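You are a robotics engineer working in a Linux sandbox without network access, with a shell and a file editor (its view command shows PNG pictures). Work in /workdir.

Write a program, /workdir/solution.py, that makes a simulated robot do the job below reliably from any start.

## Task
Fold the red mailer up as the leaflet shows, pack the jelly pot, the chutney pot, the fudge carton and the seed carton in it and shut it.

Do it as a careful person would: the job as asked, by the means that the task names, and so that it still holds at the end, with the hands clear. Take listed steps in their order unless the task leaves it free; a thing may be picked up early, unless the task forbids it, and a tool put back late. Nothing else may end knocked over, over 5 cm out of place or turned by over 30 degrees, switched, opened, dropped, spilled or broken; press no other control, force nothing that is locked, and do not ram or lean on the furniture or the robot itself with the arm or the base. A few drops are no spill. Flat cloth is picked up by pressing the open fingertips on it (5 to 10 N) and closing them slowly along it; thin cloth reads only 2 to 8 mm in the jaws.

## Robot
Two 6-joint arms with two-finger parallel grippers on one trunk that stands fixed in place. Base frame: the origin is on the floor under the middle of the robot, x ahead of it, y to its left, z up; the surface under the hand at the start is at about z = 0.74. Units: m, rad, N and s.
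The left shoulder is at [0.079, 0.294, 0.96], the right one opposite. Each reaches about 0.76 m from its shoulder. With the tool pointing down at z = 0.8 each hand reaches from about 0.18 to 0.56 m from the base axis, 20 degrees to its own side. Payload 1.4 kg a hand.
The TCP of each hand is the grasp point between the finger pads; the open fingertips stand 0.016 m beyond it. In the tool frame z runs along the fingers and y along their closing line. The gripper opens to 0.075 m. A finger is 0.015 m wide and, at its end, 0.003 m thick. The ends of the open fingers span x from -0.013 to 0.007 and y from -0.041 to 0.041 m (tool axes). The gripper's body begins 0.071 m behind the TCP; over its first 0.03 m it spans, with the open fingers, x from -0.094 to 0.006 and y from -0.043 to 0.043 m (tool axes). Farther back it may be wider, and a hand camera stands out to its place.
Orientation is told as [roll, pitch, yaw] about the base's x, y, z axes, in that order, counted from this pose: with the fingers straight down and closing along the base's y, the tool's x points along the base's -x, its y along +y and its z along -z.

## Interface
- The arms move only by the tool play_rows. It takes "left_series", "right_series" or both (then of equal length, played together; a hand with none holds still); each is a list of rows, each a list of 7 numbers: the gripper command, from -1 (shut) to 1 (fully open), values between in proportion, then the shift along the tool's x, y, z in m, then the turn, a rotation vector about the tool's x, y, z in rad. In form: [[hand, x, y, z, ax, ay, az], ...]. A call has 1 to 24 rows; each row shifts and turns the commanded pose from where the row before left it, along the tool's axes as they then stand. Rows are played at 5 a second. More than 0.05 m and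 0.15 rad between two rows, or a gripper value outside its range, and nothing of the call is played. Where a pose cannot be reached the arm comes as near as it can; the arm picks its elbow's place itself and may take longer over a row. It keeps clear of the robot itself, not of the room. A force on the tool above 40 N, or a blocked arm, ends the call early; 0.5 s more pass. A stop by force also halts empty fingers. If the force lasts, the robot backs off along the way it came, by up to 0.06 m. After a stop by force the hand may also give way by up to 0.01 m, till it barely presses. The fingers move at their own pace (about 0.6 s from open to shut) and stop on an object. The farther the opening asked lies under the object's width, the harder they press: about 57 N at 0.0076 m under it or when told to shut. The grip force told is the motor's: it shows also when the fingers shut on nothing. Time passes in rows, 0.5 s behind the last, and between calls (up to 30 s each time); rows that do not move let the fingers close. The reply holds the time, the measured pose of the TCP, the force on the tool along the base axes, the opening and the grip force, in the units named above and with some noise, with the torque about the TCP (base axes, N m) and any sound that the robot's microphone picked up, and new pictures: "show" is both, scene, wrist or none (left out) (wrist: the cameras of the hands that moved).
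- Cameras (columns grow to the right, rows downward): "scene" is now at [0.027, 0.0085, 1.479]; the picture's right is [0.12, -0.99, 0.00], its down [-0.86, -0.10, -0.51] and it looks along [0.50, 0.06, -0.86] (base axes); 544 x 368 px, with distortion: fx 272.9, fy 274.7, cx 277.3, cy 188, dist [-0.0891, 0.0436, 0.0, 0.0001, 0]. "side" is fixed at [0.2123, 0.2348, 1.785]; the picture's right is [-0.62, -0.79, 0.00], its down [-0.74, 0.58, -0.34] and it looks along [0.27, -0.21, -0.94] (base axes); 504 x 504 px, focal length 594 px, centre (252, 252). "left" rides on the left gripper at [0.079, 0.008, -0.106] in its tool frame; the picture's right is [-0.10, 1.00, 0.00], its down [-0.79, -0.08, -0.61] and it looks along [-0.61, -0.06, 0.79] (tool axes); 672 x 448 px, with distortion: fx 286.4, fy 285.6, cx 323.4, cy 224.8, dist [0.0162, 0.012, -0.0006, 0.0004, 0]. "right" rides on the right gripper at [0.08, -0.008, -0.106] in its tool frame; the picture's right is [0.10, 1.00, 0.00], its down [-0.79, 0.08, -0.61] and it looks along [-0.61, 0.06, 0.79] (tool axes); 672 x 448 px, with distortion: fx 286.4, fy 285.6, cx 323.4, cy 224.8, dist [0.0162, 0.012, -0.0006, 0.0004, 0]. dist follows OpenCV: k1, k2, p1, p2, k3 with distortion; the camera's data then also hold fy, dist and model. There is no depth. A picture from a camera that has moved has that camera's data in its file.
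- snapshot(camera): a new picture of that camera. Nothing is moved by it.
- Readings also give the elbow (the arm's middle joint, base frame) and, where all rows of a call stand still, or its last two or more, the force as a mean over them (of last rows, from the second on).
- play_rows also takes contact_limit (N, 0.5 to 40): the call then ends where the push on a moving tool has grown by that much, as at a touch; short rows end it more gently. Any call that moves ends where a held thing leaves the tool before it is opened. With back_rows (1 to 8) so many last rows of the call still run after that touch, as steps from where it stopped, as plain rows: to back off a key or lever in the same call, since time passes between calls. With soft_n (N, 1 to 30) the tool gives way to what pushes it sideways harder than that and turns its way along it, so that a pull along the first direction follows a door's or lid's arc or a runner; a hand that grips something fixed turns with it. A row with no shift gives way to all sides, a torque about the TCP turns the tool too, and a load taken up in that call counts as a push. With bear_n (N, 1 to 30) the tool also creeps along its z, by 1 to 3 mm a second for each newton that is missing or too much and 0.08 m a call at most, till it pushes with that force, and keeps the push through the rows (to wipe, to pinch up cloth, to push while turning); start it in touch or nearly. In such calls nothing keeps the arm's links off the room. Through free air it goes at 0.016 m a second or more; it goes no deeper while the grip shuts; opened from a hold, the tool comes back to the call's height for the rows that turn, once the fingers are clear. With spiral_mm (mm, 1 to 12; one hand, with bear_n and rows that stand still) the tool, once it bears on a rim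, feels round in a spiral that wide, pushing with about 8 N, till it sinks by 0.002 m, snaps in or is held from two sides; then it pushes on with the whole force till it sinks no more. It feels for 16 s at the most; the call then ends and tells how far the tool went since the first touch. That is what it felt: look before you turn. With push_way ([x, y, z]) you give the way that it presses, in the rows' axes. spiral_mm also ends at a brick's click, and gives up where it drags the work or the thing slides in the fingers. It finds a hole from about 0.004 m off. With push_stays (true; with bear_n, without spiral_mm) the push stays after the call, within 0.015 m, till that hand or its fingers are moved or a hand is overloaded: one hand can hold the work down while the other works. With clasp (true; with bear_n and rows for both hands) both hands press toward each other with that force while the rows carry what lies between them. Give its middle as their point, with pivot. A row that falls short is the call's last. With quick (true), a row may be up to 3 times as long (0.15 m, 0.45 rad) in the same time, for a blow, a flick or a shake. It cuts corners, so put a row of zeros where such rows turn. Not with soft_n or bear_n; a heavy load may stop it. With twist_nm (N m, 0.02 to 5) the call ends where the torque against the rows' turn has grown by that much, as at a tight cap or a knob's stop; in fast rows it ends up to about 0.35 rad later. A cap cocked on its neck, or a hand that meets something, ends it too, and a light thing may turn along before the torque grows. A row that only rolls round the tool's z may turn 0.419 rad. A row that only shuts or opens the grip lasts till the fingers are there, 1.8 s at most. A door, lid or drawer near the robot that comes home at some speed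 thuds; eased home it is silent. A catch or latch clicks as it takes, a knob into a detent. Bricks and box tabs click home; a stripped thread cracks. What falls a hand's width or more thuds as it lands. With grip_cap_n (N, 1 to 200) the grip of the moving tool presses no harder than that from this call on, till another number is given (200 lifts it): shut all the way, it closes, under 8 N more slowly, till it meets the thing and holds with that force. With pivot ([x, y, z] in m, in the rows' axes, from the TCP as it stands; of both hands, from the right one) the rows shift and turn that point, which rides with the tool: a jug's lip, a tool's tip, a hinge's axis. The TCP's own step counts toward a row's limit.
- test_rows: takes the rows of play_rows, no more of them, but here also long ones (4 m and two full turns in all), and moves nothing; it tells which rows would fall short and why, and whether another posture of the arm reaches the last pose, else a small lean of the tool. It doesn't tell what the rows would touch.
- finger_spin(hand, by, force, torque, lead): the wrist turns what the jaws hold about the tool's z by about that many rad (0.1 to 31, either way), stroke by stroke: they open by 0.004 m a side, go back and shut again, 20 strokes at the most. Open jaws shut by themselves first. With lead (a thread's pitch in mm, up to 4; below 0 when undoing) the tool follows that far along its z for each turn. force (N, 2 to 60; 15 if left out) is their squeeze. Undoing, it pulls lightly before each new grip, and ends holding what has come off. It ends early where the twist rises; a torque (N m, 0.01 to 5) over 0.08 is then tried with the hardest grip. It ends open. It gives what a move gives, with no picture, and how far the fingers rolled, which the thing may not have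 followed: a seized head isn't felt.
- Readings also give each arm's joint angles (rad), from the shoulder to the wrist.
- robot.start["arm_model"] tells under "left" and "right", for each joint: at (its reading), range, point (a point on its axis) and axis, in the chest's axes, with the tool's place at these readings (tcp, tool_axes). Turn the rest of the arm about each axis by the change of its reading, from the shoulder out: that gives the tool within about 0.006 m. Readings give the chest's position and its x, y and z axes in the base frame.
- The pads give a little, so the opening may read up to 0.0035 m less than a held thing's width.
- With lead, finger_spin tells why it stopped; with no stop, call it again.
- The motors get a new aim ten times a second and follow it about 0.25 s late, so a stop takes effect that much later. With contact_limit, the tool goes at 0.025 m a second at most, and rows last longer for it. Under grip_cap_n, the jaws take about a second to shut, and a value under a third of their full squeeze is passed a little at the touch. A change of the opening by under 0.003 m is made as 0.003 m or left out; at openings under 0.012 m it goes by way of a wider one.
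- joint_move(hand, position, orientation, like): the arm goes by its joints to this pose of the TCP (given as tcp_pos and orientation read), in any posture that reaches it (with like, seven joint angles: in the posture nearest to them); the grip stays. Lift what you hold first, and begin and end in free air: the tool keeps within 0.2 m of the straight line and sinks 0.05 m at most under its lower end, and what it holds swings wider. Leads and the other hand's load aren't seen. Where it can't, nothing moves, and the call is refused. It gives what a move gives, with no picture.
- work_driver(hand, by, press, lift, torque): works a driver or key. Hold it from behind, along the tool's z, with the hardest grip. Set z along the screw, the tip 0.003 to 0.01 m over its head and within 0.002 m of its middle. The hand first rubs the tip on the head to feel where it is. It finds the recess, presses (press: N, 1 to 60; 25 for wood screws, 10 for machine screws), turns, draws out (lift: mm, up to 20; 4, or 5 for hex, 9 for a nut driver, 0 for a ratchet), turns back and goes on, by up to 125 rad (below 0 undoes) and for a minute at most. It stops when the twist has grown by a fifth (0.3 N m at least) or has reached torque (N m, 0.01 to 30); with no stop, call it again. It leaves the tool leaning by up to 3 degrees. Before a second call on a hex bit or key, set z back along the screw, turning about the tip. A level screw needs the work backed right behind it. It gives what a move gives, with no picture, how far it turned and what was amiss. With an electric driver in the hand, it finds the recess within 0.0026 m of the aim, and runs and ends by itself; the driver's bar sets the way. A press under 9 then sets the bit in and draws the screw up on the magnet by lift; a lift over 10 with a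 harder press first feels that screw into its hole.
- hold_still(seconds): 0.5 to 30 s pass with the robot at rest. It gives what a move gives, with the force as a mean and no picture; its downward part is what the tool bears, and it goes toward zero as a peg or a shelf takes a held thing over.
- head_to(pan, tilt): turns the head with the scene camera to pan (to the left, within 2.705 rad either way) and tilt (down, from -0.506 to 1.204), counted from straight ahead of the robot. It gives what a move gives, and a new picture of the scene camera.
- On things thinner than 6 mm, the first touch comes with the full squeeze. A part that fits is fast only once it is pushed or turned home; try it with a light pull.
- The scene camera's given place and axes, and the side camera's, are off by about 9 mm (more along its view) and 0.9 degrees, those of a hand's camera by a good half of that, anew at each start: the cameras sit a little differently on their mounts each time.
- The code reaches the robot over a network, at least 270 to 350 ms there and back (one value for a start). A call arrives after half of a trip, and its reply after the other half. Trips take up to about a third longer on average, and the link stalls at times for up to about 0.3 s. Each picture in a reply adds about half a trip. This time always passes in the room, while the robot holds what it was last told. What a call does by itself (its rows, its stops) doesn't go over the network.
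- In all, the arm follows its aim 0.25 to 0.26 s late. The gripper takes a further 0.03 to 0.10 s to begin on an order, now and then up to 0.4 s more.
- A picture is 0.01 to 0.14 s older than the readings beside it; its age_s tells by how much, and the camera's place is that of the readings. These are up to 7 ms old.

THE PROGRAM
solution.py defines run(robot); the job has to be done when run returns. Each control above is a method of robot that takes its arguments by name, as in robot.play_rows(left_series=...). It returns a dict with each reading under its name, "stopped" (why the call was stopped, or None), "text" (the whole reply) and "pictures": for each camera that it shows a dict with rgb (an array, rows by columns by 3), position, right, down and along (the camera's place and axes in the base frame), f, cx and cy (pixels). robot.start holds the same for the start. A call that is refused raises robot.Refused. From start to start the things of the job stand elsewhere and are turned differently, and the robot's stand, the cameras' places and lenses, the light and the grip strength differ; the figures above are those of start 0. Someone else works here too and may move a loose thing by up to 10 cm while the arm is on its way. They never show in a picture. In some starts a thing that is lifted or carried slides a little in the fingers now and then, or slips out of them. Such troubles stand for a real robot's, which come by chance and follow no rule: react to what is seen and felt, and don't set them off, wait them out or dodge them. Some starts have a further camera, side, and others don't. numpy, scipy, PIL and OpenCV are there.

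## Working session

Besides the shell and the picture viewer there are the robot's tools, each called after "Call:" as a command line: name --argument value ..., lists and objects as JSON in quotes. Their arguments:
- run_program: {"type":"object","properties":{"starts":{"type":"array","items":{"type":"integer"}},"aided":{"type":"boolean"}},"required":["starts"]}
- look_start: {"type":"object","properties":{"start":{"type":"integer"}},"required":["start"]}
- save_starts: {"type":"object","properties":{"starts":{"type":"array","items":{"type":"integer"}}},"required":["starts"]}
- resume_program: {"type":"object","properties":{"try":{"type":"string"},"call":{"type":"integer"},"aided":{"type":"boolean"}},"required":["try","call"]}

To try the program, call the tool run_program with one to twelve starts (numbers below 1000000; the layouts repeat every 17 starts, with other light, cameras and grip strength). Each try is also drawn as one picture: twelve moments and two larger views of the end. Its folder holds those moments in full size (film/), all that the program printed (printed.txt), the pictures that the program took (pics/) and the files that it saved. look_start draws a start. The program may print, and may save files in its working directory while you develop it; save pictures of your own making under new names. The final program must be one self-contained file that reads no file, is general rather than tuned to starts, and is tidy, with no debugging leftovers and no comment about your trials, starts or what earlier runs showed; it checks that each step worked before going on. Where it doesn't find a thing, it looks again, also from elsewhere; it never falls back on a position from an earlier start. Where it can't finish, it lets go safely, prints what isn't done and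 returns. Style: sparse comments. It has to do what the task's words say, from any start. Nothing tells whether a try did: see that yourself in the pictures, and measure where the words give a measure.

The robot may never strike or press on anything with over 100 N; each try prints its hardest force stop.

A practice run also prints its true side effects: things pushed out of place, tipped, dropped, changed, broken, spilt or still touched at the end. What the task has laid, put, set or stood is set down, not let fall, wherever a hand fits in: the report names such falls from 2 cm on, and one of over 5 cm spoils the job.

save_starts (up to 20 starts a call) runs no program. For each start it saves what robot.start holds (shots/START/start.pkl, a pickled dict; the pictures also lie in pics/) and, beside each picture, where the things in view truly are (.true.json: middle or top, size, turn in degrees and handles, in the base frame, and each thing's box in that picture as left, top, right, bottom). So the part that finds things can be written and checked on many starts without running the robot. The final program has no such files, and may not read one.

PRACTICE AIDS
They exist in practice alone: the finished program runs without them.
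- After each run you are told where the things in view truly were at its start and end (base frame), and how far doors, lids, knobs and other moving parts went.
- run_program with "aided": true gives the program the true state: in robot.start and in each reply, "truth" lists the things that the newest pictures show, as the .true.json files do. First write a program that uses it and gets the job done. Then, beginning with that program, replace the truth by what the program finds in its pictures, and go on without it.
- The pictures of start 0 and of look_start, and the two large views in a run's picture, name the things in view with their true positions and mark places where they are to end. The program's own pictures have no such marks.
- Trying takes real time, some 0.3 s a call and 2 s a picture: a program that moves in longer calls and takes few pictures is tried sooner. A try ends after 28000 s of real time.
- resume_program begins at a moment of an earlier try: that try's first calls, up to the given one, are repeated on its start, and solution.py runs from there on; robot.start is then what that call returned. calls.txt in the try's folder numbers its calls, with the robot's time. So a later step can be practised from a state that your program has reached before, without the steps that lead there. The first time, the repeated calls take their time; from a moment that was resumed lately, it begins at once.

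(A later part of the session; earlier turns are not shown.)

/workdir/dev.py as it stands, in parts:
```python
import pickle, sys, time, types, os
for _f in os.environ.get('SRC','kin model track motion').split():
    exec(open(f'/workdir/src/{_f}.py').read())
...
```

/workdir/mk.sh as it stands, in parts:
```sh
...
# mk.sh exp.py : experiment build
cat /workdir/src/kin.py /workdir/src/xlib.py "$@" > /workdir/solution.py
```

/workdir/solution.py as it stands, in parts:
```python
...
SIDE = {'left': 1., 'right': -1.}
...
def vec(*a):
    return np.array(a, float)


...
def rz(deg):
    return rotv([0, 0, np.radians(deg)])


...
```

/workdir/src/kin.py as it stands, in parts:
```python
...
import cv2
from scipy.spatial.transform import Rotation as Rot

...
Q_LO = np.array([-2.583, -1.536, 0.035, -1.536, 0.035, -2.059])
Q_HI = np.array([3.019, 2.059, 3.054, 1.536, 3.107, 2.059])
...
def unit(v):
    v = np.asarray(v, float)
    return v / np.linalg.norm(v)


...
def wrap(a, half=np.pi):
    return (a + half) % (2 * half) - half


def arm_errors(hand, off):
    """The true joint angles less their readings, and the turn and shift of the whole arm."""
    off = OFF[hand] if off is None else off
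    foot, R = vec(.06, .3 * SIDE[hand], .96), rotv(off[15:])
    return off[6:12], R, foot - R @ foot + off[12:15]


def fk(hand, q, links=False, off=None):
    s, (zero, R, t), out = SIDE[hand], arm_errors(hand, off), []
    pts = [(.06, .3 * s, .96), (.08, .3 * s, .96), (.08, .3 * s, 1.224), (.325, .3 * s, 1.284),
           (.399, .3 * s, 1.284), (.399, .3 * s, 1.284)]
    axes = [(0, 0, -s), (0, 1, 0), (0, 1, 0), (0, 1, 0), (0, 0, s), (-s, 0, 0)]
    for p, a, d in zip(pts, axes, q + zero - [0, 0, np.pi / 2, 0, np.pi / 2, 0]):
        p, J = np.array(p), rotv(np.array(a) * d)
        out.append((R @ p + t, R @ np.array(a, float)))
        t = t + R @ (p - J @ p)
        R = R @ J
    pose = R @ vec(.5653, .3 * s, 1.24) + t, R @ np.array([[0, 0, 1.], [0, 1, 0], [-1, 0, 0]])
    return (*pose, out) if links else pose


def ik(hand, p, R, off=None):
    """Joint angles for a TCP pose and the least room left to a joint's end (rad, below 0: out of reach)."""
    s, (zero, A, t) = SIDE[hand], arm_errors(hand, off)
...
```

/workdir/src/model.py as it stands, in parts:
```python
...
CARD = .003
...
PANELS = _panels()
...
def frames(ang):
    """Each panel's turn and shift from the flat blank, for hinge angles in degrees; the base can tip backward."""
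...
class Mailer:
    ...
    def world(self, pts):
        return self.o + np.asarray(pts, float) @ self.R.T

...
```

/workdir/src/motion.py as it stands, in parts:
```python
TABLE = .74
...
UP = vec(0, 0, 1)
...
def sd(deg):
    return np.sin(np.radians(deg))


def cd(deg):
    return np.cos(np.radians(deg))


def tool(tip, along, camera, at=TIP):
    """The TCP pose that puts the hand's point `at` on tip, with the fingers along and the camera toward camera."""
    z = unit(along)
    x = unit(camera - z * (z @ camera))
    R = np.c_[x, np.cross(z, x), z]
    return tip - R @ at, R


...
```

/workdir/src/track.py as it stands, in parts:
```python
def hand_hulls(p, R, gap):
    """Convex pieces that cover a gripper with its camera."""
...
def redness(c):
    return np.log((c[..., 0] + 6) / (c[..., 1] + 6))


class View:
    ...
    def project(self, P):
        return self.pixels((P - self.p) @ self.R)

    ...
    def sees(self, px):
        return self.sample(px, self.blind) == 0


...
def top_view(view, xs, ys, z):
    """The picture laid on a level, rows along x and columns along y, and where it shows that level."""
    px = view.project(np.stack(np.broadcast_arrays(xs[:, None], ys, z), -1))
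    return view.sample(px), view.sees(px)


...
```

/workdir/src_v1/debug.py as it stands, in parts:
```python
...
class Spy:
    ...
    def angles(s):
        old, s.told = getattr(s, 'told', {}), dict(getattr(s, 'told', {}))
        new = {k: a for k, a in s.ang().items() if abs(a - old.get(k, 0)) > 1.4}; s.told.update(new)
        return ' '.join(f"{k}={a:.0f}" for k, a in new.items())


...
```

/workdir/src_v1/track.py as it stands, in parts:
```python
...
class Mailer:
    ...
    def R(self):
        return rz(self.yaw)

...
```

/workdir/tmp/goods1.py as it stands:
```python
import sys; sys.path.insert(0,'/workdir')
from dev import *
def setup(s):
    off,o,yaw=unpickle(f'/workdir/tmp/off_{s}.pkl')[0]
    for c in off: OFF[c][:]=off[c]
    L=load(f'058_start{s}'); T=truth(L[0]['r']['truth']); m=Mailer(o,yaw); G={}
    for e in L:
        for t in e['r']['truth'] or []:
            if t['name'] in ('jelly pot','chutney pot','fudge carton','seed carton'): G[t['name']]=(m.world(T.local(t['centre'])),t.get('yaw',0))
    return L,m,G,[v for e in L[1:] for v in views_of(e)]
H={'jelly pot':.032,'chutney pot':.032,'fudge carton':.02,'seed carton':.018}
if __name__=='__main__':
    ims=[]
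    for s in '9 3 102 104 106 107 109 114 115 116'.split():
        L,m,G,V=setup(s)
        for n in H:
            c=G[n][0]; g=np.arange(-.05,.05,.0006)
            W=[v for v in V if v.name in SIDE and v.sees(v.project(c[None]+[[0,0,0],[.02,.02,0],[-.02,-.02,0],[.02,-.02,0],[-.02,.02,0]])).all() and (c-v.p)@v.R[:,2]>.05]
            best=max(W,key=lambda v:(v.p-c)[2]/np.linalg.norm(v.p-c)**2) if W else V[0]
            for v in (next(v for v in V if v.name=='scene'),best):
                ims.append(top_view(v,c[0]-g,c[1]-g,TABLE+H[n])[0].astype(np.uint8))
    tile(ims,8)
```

```bash
cd /workdir && cat > src/scene.py <<'E'


def tints(colour):
    return -np.diff(np.log(colour + 6), axis=-1)


def wood_tint(view):
    """The table's tint and brightness in this picture."""
    colour, seen = top_view(view, np.arange(.3, .6, .01), np.arange(-.55, .55, .01), TABLE)
    colour = colour[seen & (redness(colour) < .45) & (tints(colour)[..., 1] > .25)]
    return (np.median(tints(colour), 0), np.median(colour[:, 1])) if len(colour) > 20 else (vec(.25, .45), 110.)


class Table:
    """The top's near and side edges, and the two ends of the leaflet's foot."""

    def __init__(self, view, cell=.004):
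        xs, ys = np.arange(.1, .9, cell), np.arange(-.95, .95, cell)
        colour, seen = top_view(view, xs, ys, TABLE)
        tint, bright = wood_tint(view)
        off, lit = tints(colour) - tint, colour[..., 1] / bright
        wood = (np.abs(off) < (.08, .14)).all(2) & (lit > .62)
        pale = (off[..., 1] < -.2) & (lit > .9)
        seen &= redness(colour) < RED

        def edge(wood, seen, places):
            share = (wood & seen).sum(1) / np.maximum(seen.sum(1), 1)
            return places[np.argmax(np.r_[(share[:-1] < .4) & (seen[:-1].sum(1) > 10), True])]

        rows, columns = np.flatnonzero(xs < .36)[::-1], np.abs(ys) < .4
        self.near = edge(wood[rows][:, columns], seen[rows][:, columns], xs[rows])
        rows = (xs > .35) & (xs < .8)
        self.left, self.right = [edge(wood[rows].T[c], seen[rows].T[c], ys[c])
                                 for c in (np.flatnonzero(ys > .48), np.flatnonzero(ys < -.48)[::-1])]
        pale &= (xs > .5)[:, None] & (ys < self.left - .03) & (ys > self.right + .03)
        _, parts, stats, _ = cv2.connectedComponentsWithStats(pale.astype(np.uint8))
        self.foot = np.array([(.9, self.right), (.9, self.left)])
        if len(stats) > 1 and stats[1:, 4].max() * cell ** 2 > .008:
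            sheet = parts == 1 + stats[1:, 4].argmax()
            hull = cv2.convexHull(np.argwhere(sheet))[:, 0] * cell + (xs[0], ys[0])
            hull = cv2.approxPolyDP(hull.astype(np.float32), .012, True)[:, 0]
            ends = [e for e in np.stack([hull, np.roll(hull, 1, 0)], 1) if abs(e[0, 1] - e[1, 1]) > .2]
            if ends:
                self.foot = min(ends, key=lambda e: e[:, 0].sum()).astype(float)
                self.foot = self.foot[self.foot[:, 1].argsort()]

    def far(self, y):
        """How far ahead the top is free."""
        (x0, y0), (x1, y1) = self.foot
        return np.interp(y, (y0 - .1, y0 - .03, y1 + .03, y1 + .1), (.9, x0, x1, .9))

    def holds(self, p, rim=0.):
        x, y = p[..., 0], p[..., 1]
        return (x > self.near + rim) & (x < self.far(y) - rim) & (y < self.left - rim) & (y > self.right + rim)


# Length, width, height; the label's half sizes; the tints of rim and sides against the wood.
GOODS = {'jelly pot': ((.044, .044, .032), (.0165, .0165), (-.06, .17), (.15, .05)),
         'chutney pot': ((.044, .044, .032), (.0165, .0165), (-.5, .02), (-.05, .2)),
         'fudge carton': ((.06, .034, .02), (.025, .0115), (-.18, -.25), (-.1, -.14)),
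         'seed carton': ((.056, .038, .018), (.023, .012), (-.42, -.07), (-.32, .04))}
LABEL = (-.22, -.355)


def outline(name, half, yaw):
    turn = np.radians(np.arange(0, 360, 15))
    shape = np.c_[np.cos(turn), np.sin(turn)] if 'pot' in name else np.array([(1, 1), (1, -1), (-1, -1), (-1, 1)])
    return (shape * half) @ rz(yaw)[:2, :2].T


def match_good(view, name, near, reach=.02, cell=.00125):
    """How badly a good's picture fits near a point (below 1: better than bare wood), its place and its yaw."""
    (length, width, height), label, rim, sides = GOODS[name]
    half, top = int(.062 / cell), vec(*near[:2], TABLE + height)
    grid = np.arange(-half - int(reach / cell), half + int(reach / cell) + 1) * cell
    colour, seen = top_view(view, top[0] + grid, top[1] + grid, top[2])
    tint = np.clip(tints(colour) - wood_tint(view)[0], -.55, .3)
    picture = np.dstack([tint, (tint ** 2).sum(2), np.ones(seen.shape)]) * (seen & (redness(colour) < RED + .1))[..., None]
    foot, blur = (view.p - top)[:2] * height / (view.p[2] - TABLE), np.linalg.norm(view.p - top) / view.f[0] / cell

    def at(yaw):
        shape, drawn = outline(name, (length / 2, width / 2), yaw), np.zeros((2 * half + 1, 2 * half + 1, 3), np.float32)
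        for points, paint in ((np.r_[shape, shape + foot], sides), (shape, rim), (outline(name, label, yaw), LABEL)):
            corners = np.round((points[:, ::-1] / cell + half) * 16).astype(np.int32)
            cv2.fillConvexPoly(drawn, cv2.convexHull(corners), (*paint, 1), shift=4)
        window = cv2.dilate(drawn[..., 2], cv2.getStructuringElement(cv2.MORPH_ELLIPSE, (13, 13)))
        model = cv2.GaussianBlur(drawn[..., :2], (0, 0), .9 * blur)
        strength = (model ** 2).sum(2)
        weights = np.dstack([-2 * model, np.ones(window.shape), .3 * strength]) * window[..., None]
        weights[..., 3] = .4 * strength * window
        miss = cv2.matchTemplate(picture.astype(np.float32), weights.astype(np.float32), cv2.TM_CCORR) / strength.sum() + .6
        i, j = np.unravel_index(miss.argmin(), miss.shape)
        return miss[i, j], vec(top[0] + grid[i + half], top[1] + grid[j + half], TABLE), yaw

    best = min(map(at, [0] if length == width else range(0, 180, 15)), key=lambda b: b[0])
    return best if length == width else min(map(at, best[2] + np.arange(-8, 9, 2)), key=lambda b: b[0])


def find_goods(view, table, names, cell=.003):
    """The places and yaws of those of the named goods that the picture shows on the table."""
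    xs, ys = np.arange(table.near, .8, cell), np.arange(table.right, table.left, cell)
    colour, seen = top_view(view, xs, ys, TABLE + .025)
    tint, bright = wood_tint(view)
    pale = seen & (tints(colour)[..., 1] < tint[1] - .17) & (colour[..., 1] > .8 * bright) & (redness(colour) < tint[0] - .08)
    _, _, stats, middles = cv2.connectedComponentsWithStats(cv2.morphologyEx(pale.astype(np.uint8), cv2.MORPH_CLOSE, np.ones((3, 3))))
    spots = [vec(xs[int(i)], ys[int(j)]) for (j, i), area in zip(middles, stats[:, 4] * cell ** 2) if 2e-4 < area < .005]
    tries = [(*match_good(view, name, spot, cell=.002), name) for spot in spots if table.holds(spot, -.01) for name in names]
    found = {}
    for miss, at, yaw, name in sorted(tries, key=lambda t: t[0]):
        if os.environ.get('V'): print('      ', name, round(miss, 2), at, yaw)  #D
        if miss < .45 and name not in found and all(np.linalg.norm(at - other) > .03 for other, _ in found.values()):
            found[name] = at, yaw
    return found
E
python3 - <<'E'
s=open('/workdir/src/scene.py').read()
s=s.replace("""        weights = np.dstack([-2 * model, np.ones(window.shape), .3 * strength]) * window[..., None]
        weights[..., 3] = .4 * strength * window
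        miss = cv2.matchTemplate(picture.astype(np.float32), weights.astype(np.float32), cv2.TM_CCORR) / strength.sum() + .6
""","""        weights = np.dstack([-2 * model, np.ones(window.shape), .4 * strength]) * window[..., None]
        miss = .6 + cv2.matchTemplate(picture.astype(np.float32), weights.astype(np.float32), cv2.TM_CCORR) / strength.sum()
""")
open('/workdir/src/scene.py','w').write(s)
s=open('/workdir/dev.py').read().replace("kin model track motion","kin model track scene motion"); open('/workdir/dev.py','w').write(s)
E
cat > tmp/goods3.py <<'E'
import sys; sys.path.insert(0,'/workdir/tmp'); sys.path.insert(0,'/workdir')
from goods1 import *
for s in sys.argv[1:] or '9 3 102 104 106 107 109 114 115 116'.split():
    L,m,G,V=setup(s); v=next(v for v in V if v.name=='scene'); t=time.time(); tb=Table(v)
    F=find_goods(v,tb,GOODS)
    print(s,'near %.3f l %.2f r %.2f'%(tb.near,tb.left,tb.right),tb.foot.ravel(),'t %.1f'%(time.time()-t))
    for n in GOODS:
        o=f'   {n[:5]} '
        if n in F: o+=f"{match_good(v,n,F[n][0])[0]:.2f} {(F[n][0]-G[n][0])[:2]*1e3} {wrap(F[n][1]-G[n][1],90)*('cart' in n):.0f}"
        c=G[n][0]
        for w in V:
            if w.name in SIDE and w.sees(w.project(c[None]+[[0,0,0],[.02,.02,0],[-.02,-.02,0],[.02,-.02,0],[-.02,.02,0]])).all() and (c-w.p)@w.R[:,2]>.05 and unit(w.p-c)[2]>.6:
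                b=match_good(w,n,c+.007); o+=f" | {b[0]:.2f} {np.round((b[1]-c)[:2]*1e3)} {wrap(b[2]-G[n][1],90)*('cart' in n):.0f}"
        print(o)
E
python3 tmp/goods3.py
```

```text
9 near 0.236 l 0.68 r -0.76 [ 0.75 -0.22  0.76  0.19] t 0.5
   jelly 0.34 [ 1.67 -0.1 ] 0 | 0.23 [ 1. -3.] 0 | 0.45 [-1.  2.] 0
   chutn 0.22 [0.64 1.  ] -0 | 0.28 [ 3. -2.] -0 | 0.36 [2. 2.] -0
   fudge 0.02 [-0.94  2.9 ] 3 | 0.03 [ 2. -1.] 1
   seed  0.16 [-0.9   3.93] 2 | 0.16 [ 2. -2.] -1
3 near 0.184 l 0.67 r -0.78 [ 0.63 -0.29  0.64  0.13] t 0.5
   jelly 0.40 [1.22 1.02] -0 | 0.49 [-1.  2.] -0 | 0.23 [1. 1.] -0
   chutn 0.12 [ 0.42 -0.76] -0 | 0.20 [-1.  3.] -0 | 0.13 [-1.  1.] -0
   fudge 0.04 [ 0.95 -0.92] 2 | 0.06 [-2. -1.] -2 | 0.05 [-2.  1.] -2
   seed  0.07 [-0.11  0.43] 3 | 0.11 [-2.  1.] 1
102 near 0.236 l 0.78 r -0.67 [ 0.76 -0.15  0.71  0.27] t 0.4
   jelly  | 0.96 [1. 1.] 0
   chutn 0.16 [-3.54  0.45] 0 | 0.17 [-3. -1.] 0
   fudge 0.02 [1.48 1.79] 1 | 0.03 [2. 2.] -1 | 0.07 [3. 3.] -1
   seed  0.10 [ 3.01 -0.81] -1 | 0.10 [3. 1.] -1 | 0.09 [ 2. -1.] -1
104 near 0.232 l 0.77 r -0.69 [ 0.73 -0.15  0.74  0.23] t 0.5
   jelly  | 0.41 [1. 1.] 0 | 0.78 [-1.  1.] 0
   chutn 0.16 [ 0.21 -0.11] 0 | 0.22 [-3. -1.] 0
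   fudge 0.02 [ 2.12 -0.25] 0 | 0.05 [3. 1.] 2 | 0.06 [ 2. -1.] 0
   seed  0.04 [3.19 0.9 ] -1 | 0.11 [ 3. -1.] 1
106 near 0.288 l 0.77 r -0.66 [ 0.78 -0.1   0.78  0.32] t 0.6
   jelly 
   chutn  | 0.64 [1. 1.] 0
   fudge 0.02 [-0.45  0.9 ] 0
   seed  0.05 [0.33 2.59] 1
107 near 0.280 l 0.64 r -0.81 [ 0.79 -0.22  0.7   0.18] t 0.4
   jelly 0.28 [3.53 0.82] -0 | 0.56 [-1. -3.] -0 | 0.25 [ 1. -2.] -0 | 0.21 [ 1. -6.] -0 | 0.34 [ 3. -6.] -0 | 0.30 [ 2. -3.] -0
   chutn 0.13 [3.5  0.19] 0
   fudge 0.02 [-4.05  0.61] 0
   seed  0.04 [-1.82 -0.18] 0 | 0.08 [ 2. -2.] 0 | 0.13 [-1. -2.] 0
109 near 0.232 l 0.77 r -0.67 [ 0.7  -0.21  0.72  0.2 ] t 0.6
   jelly 0.41 [-0.2   0.88] -0 | 0.43 [-1. -1.] -0
   chutn 0.14 [-1.17 -1.66] -0 | 0.12 [-1. -1.] -0 | 0.18 [-1. -2.] -0
   fudge 0.02 [3.23 0.65] 1 | 0.04 [5. 2.] 1
   seed  0.03 [ 1.2  -0.64] -1 | 0.08 [1. 2.] -1 | 0.13 [-0.  2.] -1 | 0.10 [2. 3.] -1 | 0.31 [2. 3.] 1
114 near 0.184 l 0.82 r -0.63 [ 0.64 -0.13  0.6   0.29] t 0.6
   jelly 0.38 [-5.39  0.12] -0 | 0.25 [-3.  2.] -0
   chutn  | 0.21 [-2.  1.] 0
   fudge 0.01 [2.96 0.75] -2 | 0.05 [2. 2.] -2 | 0.02 [2. 1.] 0 | 0.04 [1. 5.] 2 | 0.05 [2. 2.] -2
   seed  0.04 [2.71 0.62] -2 | 0.10 [3. 2.] -1 | 0.09 [2. 1.] 1 | 0.13 [1. 2.] 1 | 0.10 [2. 5.] -1 | 0.15 [3. 3.] -1 | 0.14 [5. 2.] 1 | 0.14 [3. 5.] -1 | 0.15 [2. 2.] -1
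115 near 0.236 l 0.63 r -0.82 [ 0.74 -0.3   0.72  0.12] t 0.5
   jelly 0.28 [0.59 0.03] -0 | 0.34 [ 2. -2.] -0 | 0.69 [ 1. -1.] -0 | 0.22 [ 2. -3.] -0 | 0.23 [ 2. -4.] -0 | 0.27 [ 3. -4.] -0 | 0.27 [ 3. -3.] -0
   chutn 0.38 [-1.11 -2.14] -0
   fudge 0.05 [-1.59 -0.56] 3 | 0.05 [-1. -0.] 0
   seed  0.04 [-0.68 -0.23] 0 | 0.10 [ 1. -1.] 2 | 0.11 [-0. -1.] 2
116 near 0.196 l 0.95 r -0.62 [ 0.68 -0.05  0.66  0.37] t 0.5
   jelly  | 0.77 [3. 1.] 0
   chutn 0.15 [0.7 0.4] -0 | 0.09 [-1. -1.] -0
   fudge 0.06 [5.15 0.17] -2 | 0.08 [2. 2.] 0 | 0.07 [-1.  3.] -2 | 0.07 [-1.  3.] 0
   seed  0.04 [-0.72  2.36] 1 | 0.16 [2. 2.] 1 | 0.15 [1. 2.] -1
```

```bash
cd /workdir && python3 - <<'E'
s=open('/workdir/src/scene.py').read()
s=s.replace("""        window = cv2.dilate(drawn[..., 2], cv2.getStructuringElement(cv2.MORPH_ELLIPSE, (13, 13)))
        model = cv2.GaussianBlur(drawn[..., :2], (0, 0), .9 * blur)
        strength = (model ** 2).sum(2)
""","""        window = cv2.dilate(drawn[..., 2], cv2.getStructuringElement(cv2.MORPH_ELLIPSE, (13, 13)))
        if length == width:
            window *= 1 - (cv2.dilate((drawn[..., 0] == np.float32(sides[0])).astype(np.uint8), np.ones((3, 3)))
                           | (np.mgrid[-half:half + 1, -half:half + 1].T[..., ::-1] @ unit(foot) > .022 / cell).T)
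        model = cv2.GaussianBlur(drawn[..., :2], (0, 0), .9 * blur)
        strength = (model ** 2).sum(2) * window
""")
open('/workdir/src/scene.py','w').write(s)
E
python3 - <<'E'
s=open('/workdir/src/scene.py').read()
a=s.index("# Length, width"); b=s.index("def find_goods")
new='''# Length, width, height; the label's half sizes; the tints of the rim round it and of the sides, against the wood.
GOODS = {'jelly pot': ((.044, .044, .032), (.0165, .0165), (-.06, .17), (-.03, .2)),
         'chutney pot': ((.044, .044, .032), (.0165, .0165), (-.5, .02), (-.35, .05)),
         'fudge carton': ((.06, .034, .02), (.025, .0115), (-.18, -.25), (-.1, -.14)),
         'seed carton': ((.056, .038, .018), (.023, .012), (-.42, -.07), (-.32, .04))}
LABEL = (-.22, -.355)


def outline(name, half, yaw):
    turn = np.radians(np.arange(0, 360, 15))
    shape = np.c_[np.cos(turn), np.sin(turn)] if 'pot' in name else np.array([(1, 1), (1, -1), (-1, -1), (-1, 1)])
    return (shape * half) @ rz(yaw)[:2, :2].T


def match_good(view, name, near, reach=.02, cell=.00125):
    """How badly a good's picture fits near a point (0: perfectly, 1: like bare wood), its place and its yaw."""
    (length, width, height), label, rim, sides = GOODS[name]
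    half, top = int(.062 / cell), vec(*near[:2], TABLE + height)
    grid = np.arange(-half - int(reach / cell), half + int(reach / cell) + 1) * cell
    colour, seen = top_view(view, top[0] + grid, top[1] + grid, top[2])
    tint = np.clip(tints(colour) - wood_tint(view)[0], -.55, .3)
    picture = np.dstack([tint, (tint ** 2).sum(2), np.ones(seen.shape)]) * (seen & (redness(colour) < RED + .1))[..., None]
    foot, blur = (view.p - top)[:2] * height / (view.p[2] - TABLE), np.linalg.norm(view.p - top) / view.f[0] / cell

    def paint(layers):
        drawn = np.zeros((2 * half + 1, 2 * half + 1, 2), np.float32)
        for points, value in layers:
            cv2.fillConvexPoly(drawn, cv2.convexHull(np.round((points[:, ::-1] / cell + half) * 16).astype(np.int32)), value, shift=4)
        return drawn

    def at(yaw):
        shape, around = [outline(name, (length / 2 + d, width / 2 + d), yaw) for d in (0, .007)]
        skirt = np.r_[shape, shape + foot * (.25 if 'pot' in name else 1)]
        model = cv2.GaussianBlur(paint([(skirt, sides), (shape, rim), (outline(name, label, yaw), LABEL)]), (0, 0), .9 * blur)
        layers = [(np.r_[around, around + foot], 0 if 'pot' in name else 1)]
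        window = paint(layers + [(np.r_[shape, around - .007 * unit(foot)], 1)])[..., :1]
        strength = (model ** 2).sum(2, keepdims=True)
        weights = np.dstack([-2 * model, np.ones(window.shape), .4 * strength]) * window / (strength * window).sum()
        miss = .6 + cv2.matchTemplate(picture.astype(np.float32), weights.astype(np.float32), cv2.TM_CCORR)
        i, j = np.unravel_index(miss.argmin(), miss.shape)
        return miss[i, j], vec(top[0] + grid[i + half], top[1] + grid[j + half], TABLE), yaw

    best = min(map(at, [0] if 'pot' in name else range(0, 180, 15)), key=lambda b: b[0])
    return best if 'pot' in name else min(map(at, best[2] + np.arange(-8, 9, 2)), key=lambda b: b[0])


'''
s=s[:a]+new+s[b:]
s=s.replace("> .03 for other","> .036 for other").replace("np.arange(-.95, .95, cell)","np.arange(-.8, .8, cell)")
open('/workdir/src/scene.py','w').write(s)
E
python3 tmp/goods3.py | grep -v "fudge\|seed"; V=1 python3 tmp/goods3.py 106 115 | grep -v "|"
```

```text
9 near 0.236 l 0.68 r -0.76 [ 0.75 -0.22  0.76  0.2 ] t 0.5
   jelly 0.10 [1.67 0.9 ] 0 | 0.12 [ 1. -3.] 0 | 0.14 [-1.  2.] 0
   chutn 0.11 [0.64 0.  ] -0 | 0.09 [ 5. -2.] -0 | 0.09 [3. 2.] -0
3 near 0.184 l 0.67 r -0.78 [ 0.63 -0.28  0.64  0.13] t 0.5
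   jelly 0.22 [1.22 2.02] -0 | 0.20 [-1.  2.] -0 | 0.19 [1. 1.] -0
   chutn 0.07 [0.42 0.24] -0 | 0.10 [-1.  2.] -0 | 0.08 [-1.  1.] -0
102 near 0.236 l 0.78 r -0.67 [ 0.74 -0.12  0.71  0.28] t 0.4
   jelly 0.12 [0.09 2.91] 0 | 0.08 [1. 1.] 0
   chutn 0.13 [-1.54 -0.55] 0 | 0.09 [-3. -1.] 0
104 near 0.232 l 0.77 r -0.68 [ 0.73 -0.15  0.74  0.23] t 0.5
   jelly 0.06 [ 2.04 -1.16] 0 | 0.06 [1. 1.] 0 | 0.08 [-1.  1.] 0
   chutn 0.12 [ 0.21 -1.11] 0 | 0.08 [-2.  1.] 0
106 near 0.288 l 0.78 r -0.66 [ 0.78 -0.1   0.78  0.32] t 0.6
   jelly 0.08 [ 0.69 -1.2 ] -0
   chutn 0.09 [-0.75 -0.54] 0 | 0.12 [2. 1.] 0
107 near 0.280 l 0.64 r -0.80 [ 0.79 -0.22  0.7   0.16] t 0.4
   jelly 0.07 [ 3.53 -1.18] -0 | 0.08 [-1. -3.] -0 | 0.08 [ 2. -3.] -0 | 0.09 [ 1. -6.] -0 | 0.20 [ 3. -6.] -0 | 0.09 [ 2. -3.] -0
   chutn 0.10 [3.5  0.19] 0
109 near 0.232 l 0.77 r -0.67 [ 0.7  -0.21  0.72  0.2 ] t 0.5
   jelly 0.07 [1.8  0.88] -0 | 0.11 [-1. -1.] -0
   chutn 0.08 [-0.17 -0.66] -0 | 0.08 [ 1. -2.] -0 | 0.09 [-1. -1.] -0
114 near 0.184 l 0.80 r -0.63 [ 0.64 -0.13  0.6   0.29] t 0.5
   jelly 0.12 [-5.39  1.12] -0 | 0.10 [-2.  2.] -0
   chutn 0.10 [-2.71 -0.05] 0 | 0.07 [-2.  1.] 0
115 near 0.236 l 0.63 r -0.80 [ 0.74 -0.3   0.72  0.12] t 0.5
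   jelly 0.07 [2.59 0.03] -0 | 0.10 [ 2. -2.] -0 | 0.09 [ 1. -1.] -0 | 0.12 [ 2. -3.] -0 | 0.11 [ 2. -4.] -0 | 0.13 [ 3. -4.] -0 | 0.15 [ 3. -3.] -0
   chutn 0.10 [ 0.89 -2.14] -0
116 near 0.196 l 0.80 r -0.62 [ 0.67 -0.01  0.66  0.37] t 0.5
   jelly 0.10 [3.57 4.13] 0 | 0.09 [5. 1.] 0
   chutn 0.07 [ 1.7 -0.6] -0 | 0.07 [-1. -1.] -0
       fudge carton 0.02 [ 0.69 -0.19  0.74] 161
       seed carton 0.06 [ 0.46 -0.26  0.74] 66
       jelly pot 0.07 [0.39 0.51 0.74] 0
       chutney pot 0.1 [0.5  0.37 0.74] 0
       chutney pot 0.18 [ 0.45 -0.26  0.74] 0
       fudge carton 0.19 [ 0.68 -0.66  0.74] 0
       fudge carton 0.2 [0.5  0.37 0.74] 32
       chutney pot 0.24 [0.49 0.37 0.74] 0
       fudge carton 0.27 [0.49 0.37 0.74] 28
       seed carton 0.27 [ 0.69 -0.19  0.74] 163
       chutney pot 0.31 [ 0.69 -0.19  0.74] 0
       jelly pot 0.31 [0.5  0.37 0.74] 0
       fudge carton 0.32 [0.7  0.76 0.74] -6
       seed carton 0.33 [0.5  0.37 0.74] 36
       chutney pot 0.35 [0.39 0.52 0.74] 0
       seed carton 0.42 [0.49 0.37 0.74] 30
       jelly pot 0.44 [ 0.69 -0.19  0.74] 0
       seed carton 0.45 [ 0.67 -0.66  0.74] 0
       fudge carton 0.45 [ 0.46 -0.26  0.74] 66
       jelly pot 0.46 [0.71 0.75 0.74] 0
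       chutney pot 0.47 [ 0.71 -0.65  0.74] 0
       chutney pot 0.49 [0.71 0.75 0.74] 0
       seed carton 0.55 [0.68 0.77 0.74] 51
       fudge carton 0.62 [0.38 0.54 0.74] -2
       jelly pot 0.64 [0.49 0.37 0.74] 0
       jelly pot 0.71 [ 0.45 -0.27  0.74] 0
       seed carton 0.71 [0.39 0.54 0.74] 109
       jelly pot 0.76 [ 0.71 -0.65  0.74] 0
106 near 0.288 l 0.78 r -0.66 [ 0.78 -0.1   0.78  0.32] t 0.5
   jelly 0.08 [ 0.69 -1.2 ] -0
   fudge 0.02 [-1.45  1.9 ] 0
   seed  0.05 [0.33 2.59] 1
       seed carton 0.04 [ 0.51 -0.42  0.74] 118
       fudge carton 0.05 [ 0.44 -0.52  0.74] 54
       jelly pot 0.07 [0.38 0.13 0.74] 0
       chutney pot 0.11 [0.61 0.27 0.74] 0
       fudge carton 0.15 [0.67 0.62 0.74] 4
       chutney pot 0.15 [ 0.51 -0.42  0.74] 0
       seed carton 0.34 [ 0.44 -0.52  0.74] 52
       chutney pot 0.37 [ 0.43 -0.52  0.74] 0
       seed carton 0.38 [0.62 0.28 0.74] 28
       jelly pot 0.38 [0.61 0.27 0.74] 0
       fudge carton 0.4 [ 0.51 -0.42  0.74] 118
       chutney pot 0.41 [0.38 0.13 0.74] 0
       jelly pot 0.41 [ 0.71 -0.79  0.74] 0
       chutney pot 0.42 [0.67 0.61 0.74] 0
       fudge carton 0.42 [0.61 0.28 0.74] 163
       seed carton 0.46 [0.66 0.62 0.74] 4
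       fudge carton 0.48 [ 0.71 -0.81  0.74] 26
       chutney pot 0.55 [ 0.7  -0.79  0.74] 0
       jelly pot 0.57 [ 0.51 -0.43  0.74] 0
       seed carton 0.59 [ 0.71 -0.81  0.74] 38
       jelly pot 0.59 [0.68 0.62 0.74] 0
       fudge carton 0.73 [0.39 0.14 0.74] 79
       jelly pot 0.75 [ 0.43 -0.53  0.74] 0
       seed carton 0.77 [0.39 0.14 0.74] 81
115 near 0.236 l 0.63 r -0.80 [ 0.74 -0.3   0.72  0.12] t 0.5
   chutn 0.10 [ 0.89 -2.14] -0
```

```bash
cd /workdir && python3 - <<'E'
s=open('/workdir/src/scene.py').read()
s=s.replace("for spot in spots if table.holds(spot, -.01) for name in names]","for spot in spots if table.holds(spot, .015) and within_reach(spot) for name in names]")
s=s.replace("        if os.environ.get('V'): print('      ', name, round(miss, 2), at, yaw)  #D\n","")
s=s.replace("if miss < .45 and","if miss < .35 and")
s=s.replace("def find_goods(","def within_reach(p):\n    return np.hypot(p[0] - .06, abs(p[1]) - .3) < .68\n\n\ndef find_goods(")
open('/workdir/src/scene.py','w').write(s)
s=open('/workdir/src/kin.py').read()
a=s.index("def fk("); b=s.index("def ik(")
s=s[:a]+'''def fk(hand, q, links=False, off=None):
    """The TCP pose for joint angles (one set or many), and on request each joint's place and axis."""
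    s, (zero, R, t), out = SIDE[hand], arm_errors(hand, off), []
    pts = [(.06, .3 * s, .96), (.08, .3 * s, .96), (.08, .3 * s, 1.224), (.325, .3 * s, 1.284),
           (.399, .3 * s, 1.284), (.399, .3 * s, 1.284)]
    axes = [(0, 0, -s), (0, 1, 0), (0, 1, 0), (0, 1, 0), (0, 0, s), (-s, 0, 0)]
    for p, (x, y, z), d in zip(np.array(pts), axes, (q + zero - [0, 0, np.pi / 2, 0, np.pi / 2, 0]).T):
        K, at = np.array([[0, -z, y], [z, 0, -x], [-y, x, 0]]), R @ p + t
        R = R @ (np.eye(3) + np.sin(d)[..., None, None] * K + (1 - np.cos(d))[..., None, None] * (K @ K))
        t = at - R @ p
        out.append((R @ p + t, R @ vec(x, y, z)))
    pose = R @ vec(.5653, .3 * s, 1.24) + t, R @ np.array([[0, 0, 1.], [0, 1, 0], [-1, 0, 0]])
    return (*pose, out) if links else pose


'''+s[b:]
s=s.replace("from scipy.spatial.transform","from scipy.sparse.csgraph import dijkstra\nfrom scipy.spatial.transform")
open('/workdir/src/kin.py','w').write(s)
E
cat > src/plan.py <<'E'


# Solids are boxes with rounded edges: middle, axes, half sizes, rounding.
TOP = (vec(.6, 0, TABLE - .1), np.eye(3), vec(.45, .9, .1), 0)
TRUNK = (vec(.03, 0, .885), np.eye(3), vec(.13, .4, .045), .012)
NEIGHBOURS = [(vec(.5, s * .95, TABLE), np.eye(3), vec(.5, .28, .15), 0) for s in (1, -1)]
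LINKS = ((2, 3, .045), (3, 4, .04))
MARGIN = .02


def bounds(points, R, rounding=0.):
    low, high = (points @ R).min(0), (points @ R).max(0)
    return R @ (low + high) / 2, R, (high - low) / 2, rounding


def panel_solids(m):
    out = {}
    for name, (R, t) in frames(m.ang).items():
        flat = np.array([(u, v, w) for u, v in PANELS[name][3] for w in (0, CARD)])
        out[name] = bounds(m.world(flat @ R.T + t), m.R @ R)
    return out


def good_solid(name, at, yaw):
    size = vec(*GOODS[name][0])
    return at + UP * size[2] / 2, rz(yaw), size / 2, 0


def leaflet_solid(foot):
    across = unit(np.r_[foot[1] - foot[0], 0])
    slope = unit(np.cross(across, UP) + UP)
    ends = np.c_[foot, [TABLE, TABLE]] + np.outer((-.02, .02), across)
    return bounds(np.r_[ends, ends + .35 * slope], np.c_[slope, across, np.cross(slope, across)], .004)


def arm_solids(hand, q, gap):
    """An arm as the other one must avoid it; the robot itself keeps the two further apart than they could be."""
    p, R, links = fk(hand, q, True)
    out = [bounds(hull, R, .004 if k < 4 else .018) for k, hull in enumerate(hand_hulls(p, R, gap))]
    for i, j, radius in ((1, 2, .05), *LINKS):
        along = unit(links[j][0] - links[i][0])
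        axes = np.c_[along, links[1][1], np.cross(along, links[1][1])]
        out.append(bounds(np.array([links[i][0], links[j][0]]), axes, radius + .018))
    return out


def hand_points(gap, load):
    """Points that stand for the gripper, and for a thing of that radius in it."""
    out = []
    for hull in hand_hulls(np.zeros(3), np.eye(3), gap):
        grid = hull.reshape(2, 2, 2, 3)
        for axis in range(3):
            ends = np.moveaxis(grid, axis, 0)
            n = int(np.linalg.norm(ends[1] - ends[0], axis=-1).max() / .027) + 2
            grid = np.moveaxis(np.linspace(ends[0], ends[1], n), 0, axis)
        out.append(grid.reshape(-1, 3))
    out = np.vstack(out + [np.zeros(3)])
    return out, np.r_[np.full(len(out) - 1, .002), load]


class Space:
    """The room that a hand has among solids."""

    def __init__(self, hand, gap, solids, load=0.):
        self.hand, (self.points, radii) = hand, hand_points(gap, load)
        self.radii = np.r_[radii, np.repeat([r for *_, r in LINKS], 6)]
        self.middle, self.axes, self.half, self.rounding = map(np.array, zip(*solids))

    def gaps(self, Q):
        """The distance from each solid, for each set of joint angles."""
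        p, R, links = fk(self.hand, Q, True)
        arm = [np.linspace(links[i][0], links[j][0], 6, axis=1) for i, j, _ in LINKS]
        pts = np.concatenate([p[:, None] + self.points @ R.transpose(0, 2, 1), *arm], 1).astype(np.float32)
        out = []
        for middle, axes, half in zip(self.middle, self.axes, self.half):
            beyond = np.maximum(np.abs((pts - middle) @ axes) - half, 0)
            out.append((np.sqrt(np.einsum('...i,...i', beyond, beyond)) - self.radii).min(1))
        return np.array(out).T - self.rounding

    def route(self, q0, q1):
        """The corners of a short free way in joint space, or None. Near its ends it may pass closer."""
        hand, ends, rng = self.hand, np.array([q0, q1]), np.random.default_rng(0)
        tight, tips = self.gaps(ends), fk(hand, ends)[0]
        tight = np.minimum(.7 * tight, tight - .001)

        def free(Q):
            gone = np.linalg.norm(fk(hand, Q)[0][:, None] - tips, axis=2)
            need = np.minimum((tight + .25 * gone[..., None]).min(1), MARGIN)
            return (self.gaps(Q) > need).all(1)

        def clear(a, b):
            Q = np.linspace(a, b, int(np.linalg.norm((b - a) * LEVER) / .012) + 3)[1:-1]
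            return free(Q[len(Q) // 8::4]).all() and free(Q).all()

        if clear(q0, q1):
            return [q1]
        nodes = [q0, q1]
        for p, R in zip(*fk(hand, ends)):
            for way in (UP, -R[:, 2], unit(UP - R[:, 2]), vec(0, SIDE[hand], .3)):
                nodes += [q for q, room in (ik(hand, p + way * d, R) for d in (.03, .07, .12)) if room > .03]
        for spread in (.06, .11, .18):
            Q = q0 + (q1 - q0) * rng.uniform(0, 1, (250, 1)) + rng.normal(0, spread, (250, 6)) / LEVER * (1, .7, .7, .7, .7, .4)
            Q = Q[((Q > Q_LO + .06) & (Q < Q_HI - .06)).all(1) & (Q[:, 2] > .55)]
            nodes = np.r_[nodes, Q]
            nodes = np.r_[ends, nodes[2:][free(nodes[2:])]]
            cost = np.linalg.norm((nodes[:, None] - nodes) * LEVER, axis=2) + .04
            known = set()
            for _ in range(500):
                before = dijkstra(cost, indices=1, return_predecessors=True)[1]
                path = [0]
                while before[path[-1]] >= 0:
                    path.append(before[path[-1]])
                if path[-1] != 1:
                    break
                for i, j in sorted(zip(path, path[1:]), key=min):
                    if (i, j) not in known and not clear(nodes[i], nodes[j]):
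                        cost[i, j] = cost[j, i] = 0
                        break
                    known.add((i, j))
                else:
                    return list(nodes[path[1:]])
        return None


LEVER = vec(.42, .42, .36, .25, .2, .12)
E
sed -i 's/kin model track scene motion/kin model track scene motion plan/' dev.py
cat > tmp/plan1.py <<'E'
import sys; sys.path.insert(0,'/workdir')
from dev import *
def leaning(out, tilt): return -out * sd(tilt) - UP * cd(tilt)
m=Mailer((.41,0,TABLE),-90,dict(front=90,back=90,lid=5,**{k+s:a for s in 'LR' for k,a in (('fear',90),('bear',90),('outer',90),('top',90),('inner',90))}))
S=[TOP,TRUNK,*NEIGHBOURS,leaflet_solid(np.array([(.64,-.2),(.64,.2)])),*panel_solids(m).values(),*arm_solids('left',ik('left',*tool(vec(.35,.055,TABLE+.03),vec(0,-.6,-1),vec(0,1,0)))[0],0)]
sp=Space('right',.0,S); print(len(sp.points))
rng=np.random.default_rng(1); Q=[]
while len(Q)<30:
    az=rng.uniform(-20,100); out=vec(-sd(az),-cd(az),0)
    q,room=ik('right',*tool(vec(rng.uniform(.3,.58),rng.uniform(-.35,0),TABLE+rng.uniform(.01,.15)),leaning(out,rng.uniform(0,55)),rz(rng.uniform(-90,90))@out))
    if room>.05 and .004<sp.gaps(q[None]).min()<.03: Q.append(q)
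for a,b in zip(Q,Q[1:]):
    t=time.time(); r=sp.route(a,b); L=np.linalg.norm(np.diff([a]+r,axis=0)*LEVER,axis=1).sum() if r else 0
    print(r and len(r),'%.2f %.2f t=%.2f'%(np.linalg.norm((a-b)*LEVER),L,time.time()-t),end=' | ')
E
python3 tmp/plan1.py
```

```text
390
1 0.38 0.38 t=0.01 | 1 0.36 0.36 t=0.01 | 2 0.07 0.09 t=0.09 | 2 0.41 0.49 t=0.33 | 3 0.44 0.54 t=0.70 | 2 0.28 0.28 t=0.11 | 2 0.46 0.47 t=0.11 | 2 0.30 0.36 t=0.18 | 2 0.47 0.49 t=0.15 | 3 0.21 0.27 t=0.22 | 4 0.66 0.70 t=0.56 | 2 0.54 0.57 t=0.18 | 2 0.24 0.25 t=0.09 | 1 0.26 0.26 t=0.01 | 2 0.36 0.37 t=0.12 | 2 0.21 0.26 t=0.14 | 2 0.51 0.55 t=0.18 | 2 0.40 0.41 t=0.10 | 2 0.33 0.34 t=0.10 | 3 0.70 0.79 t=0.97 | 2 0.67 0.69 t=0.16 | 2 0.32 0.32 t=0.09 | 2 0.20 0.20 t=0.10 | 3 0.66 0.74 t=0.90 | 2 0.60 0.66 t=0.42 | 1 0.23 0.23 t=0.01 | 2 0.37 0.39 t=0.10 | 2 0.64 0.65 t=0.12 | 3 0.50 0.64 t=0.50 | 
```

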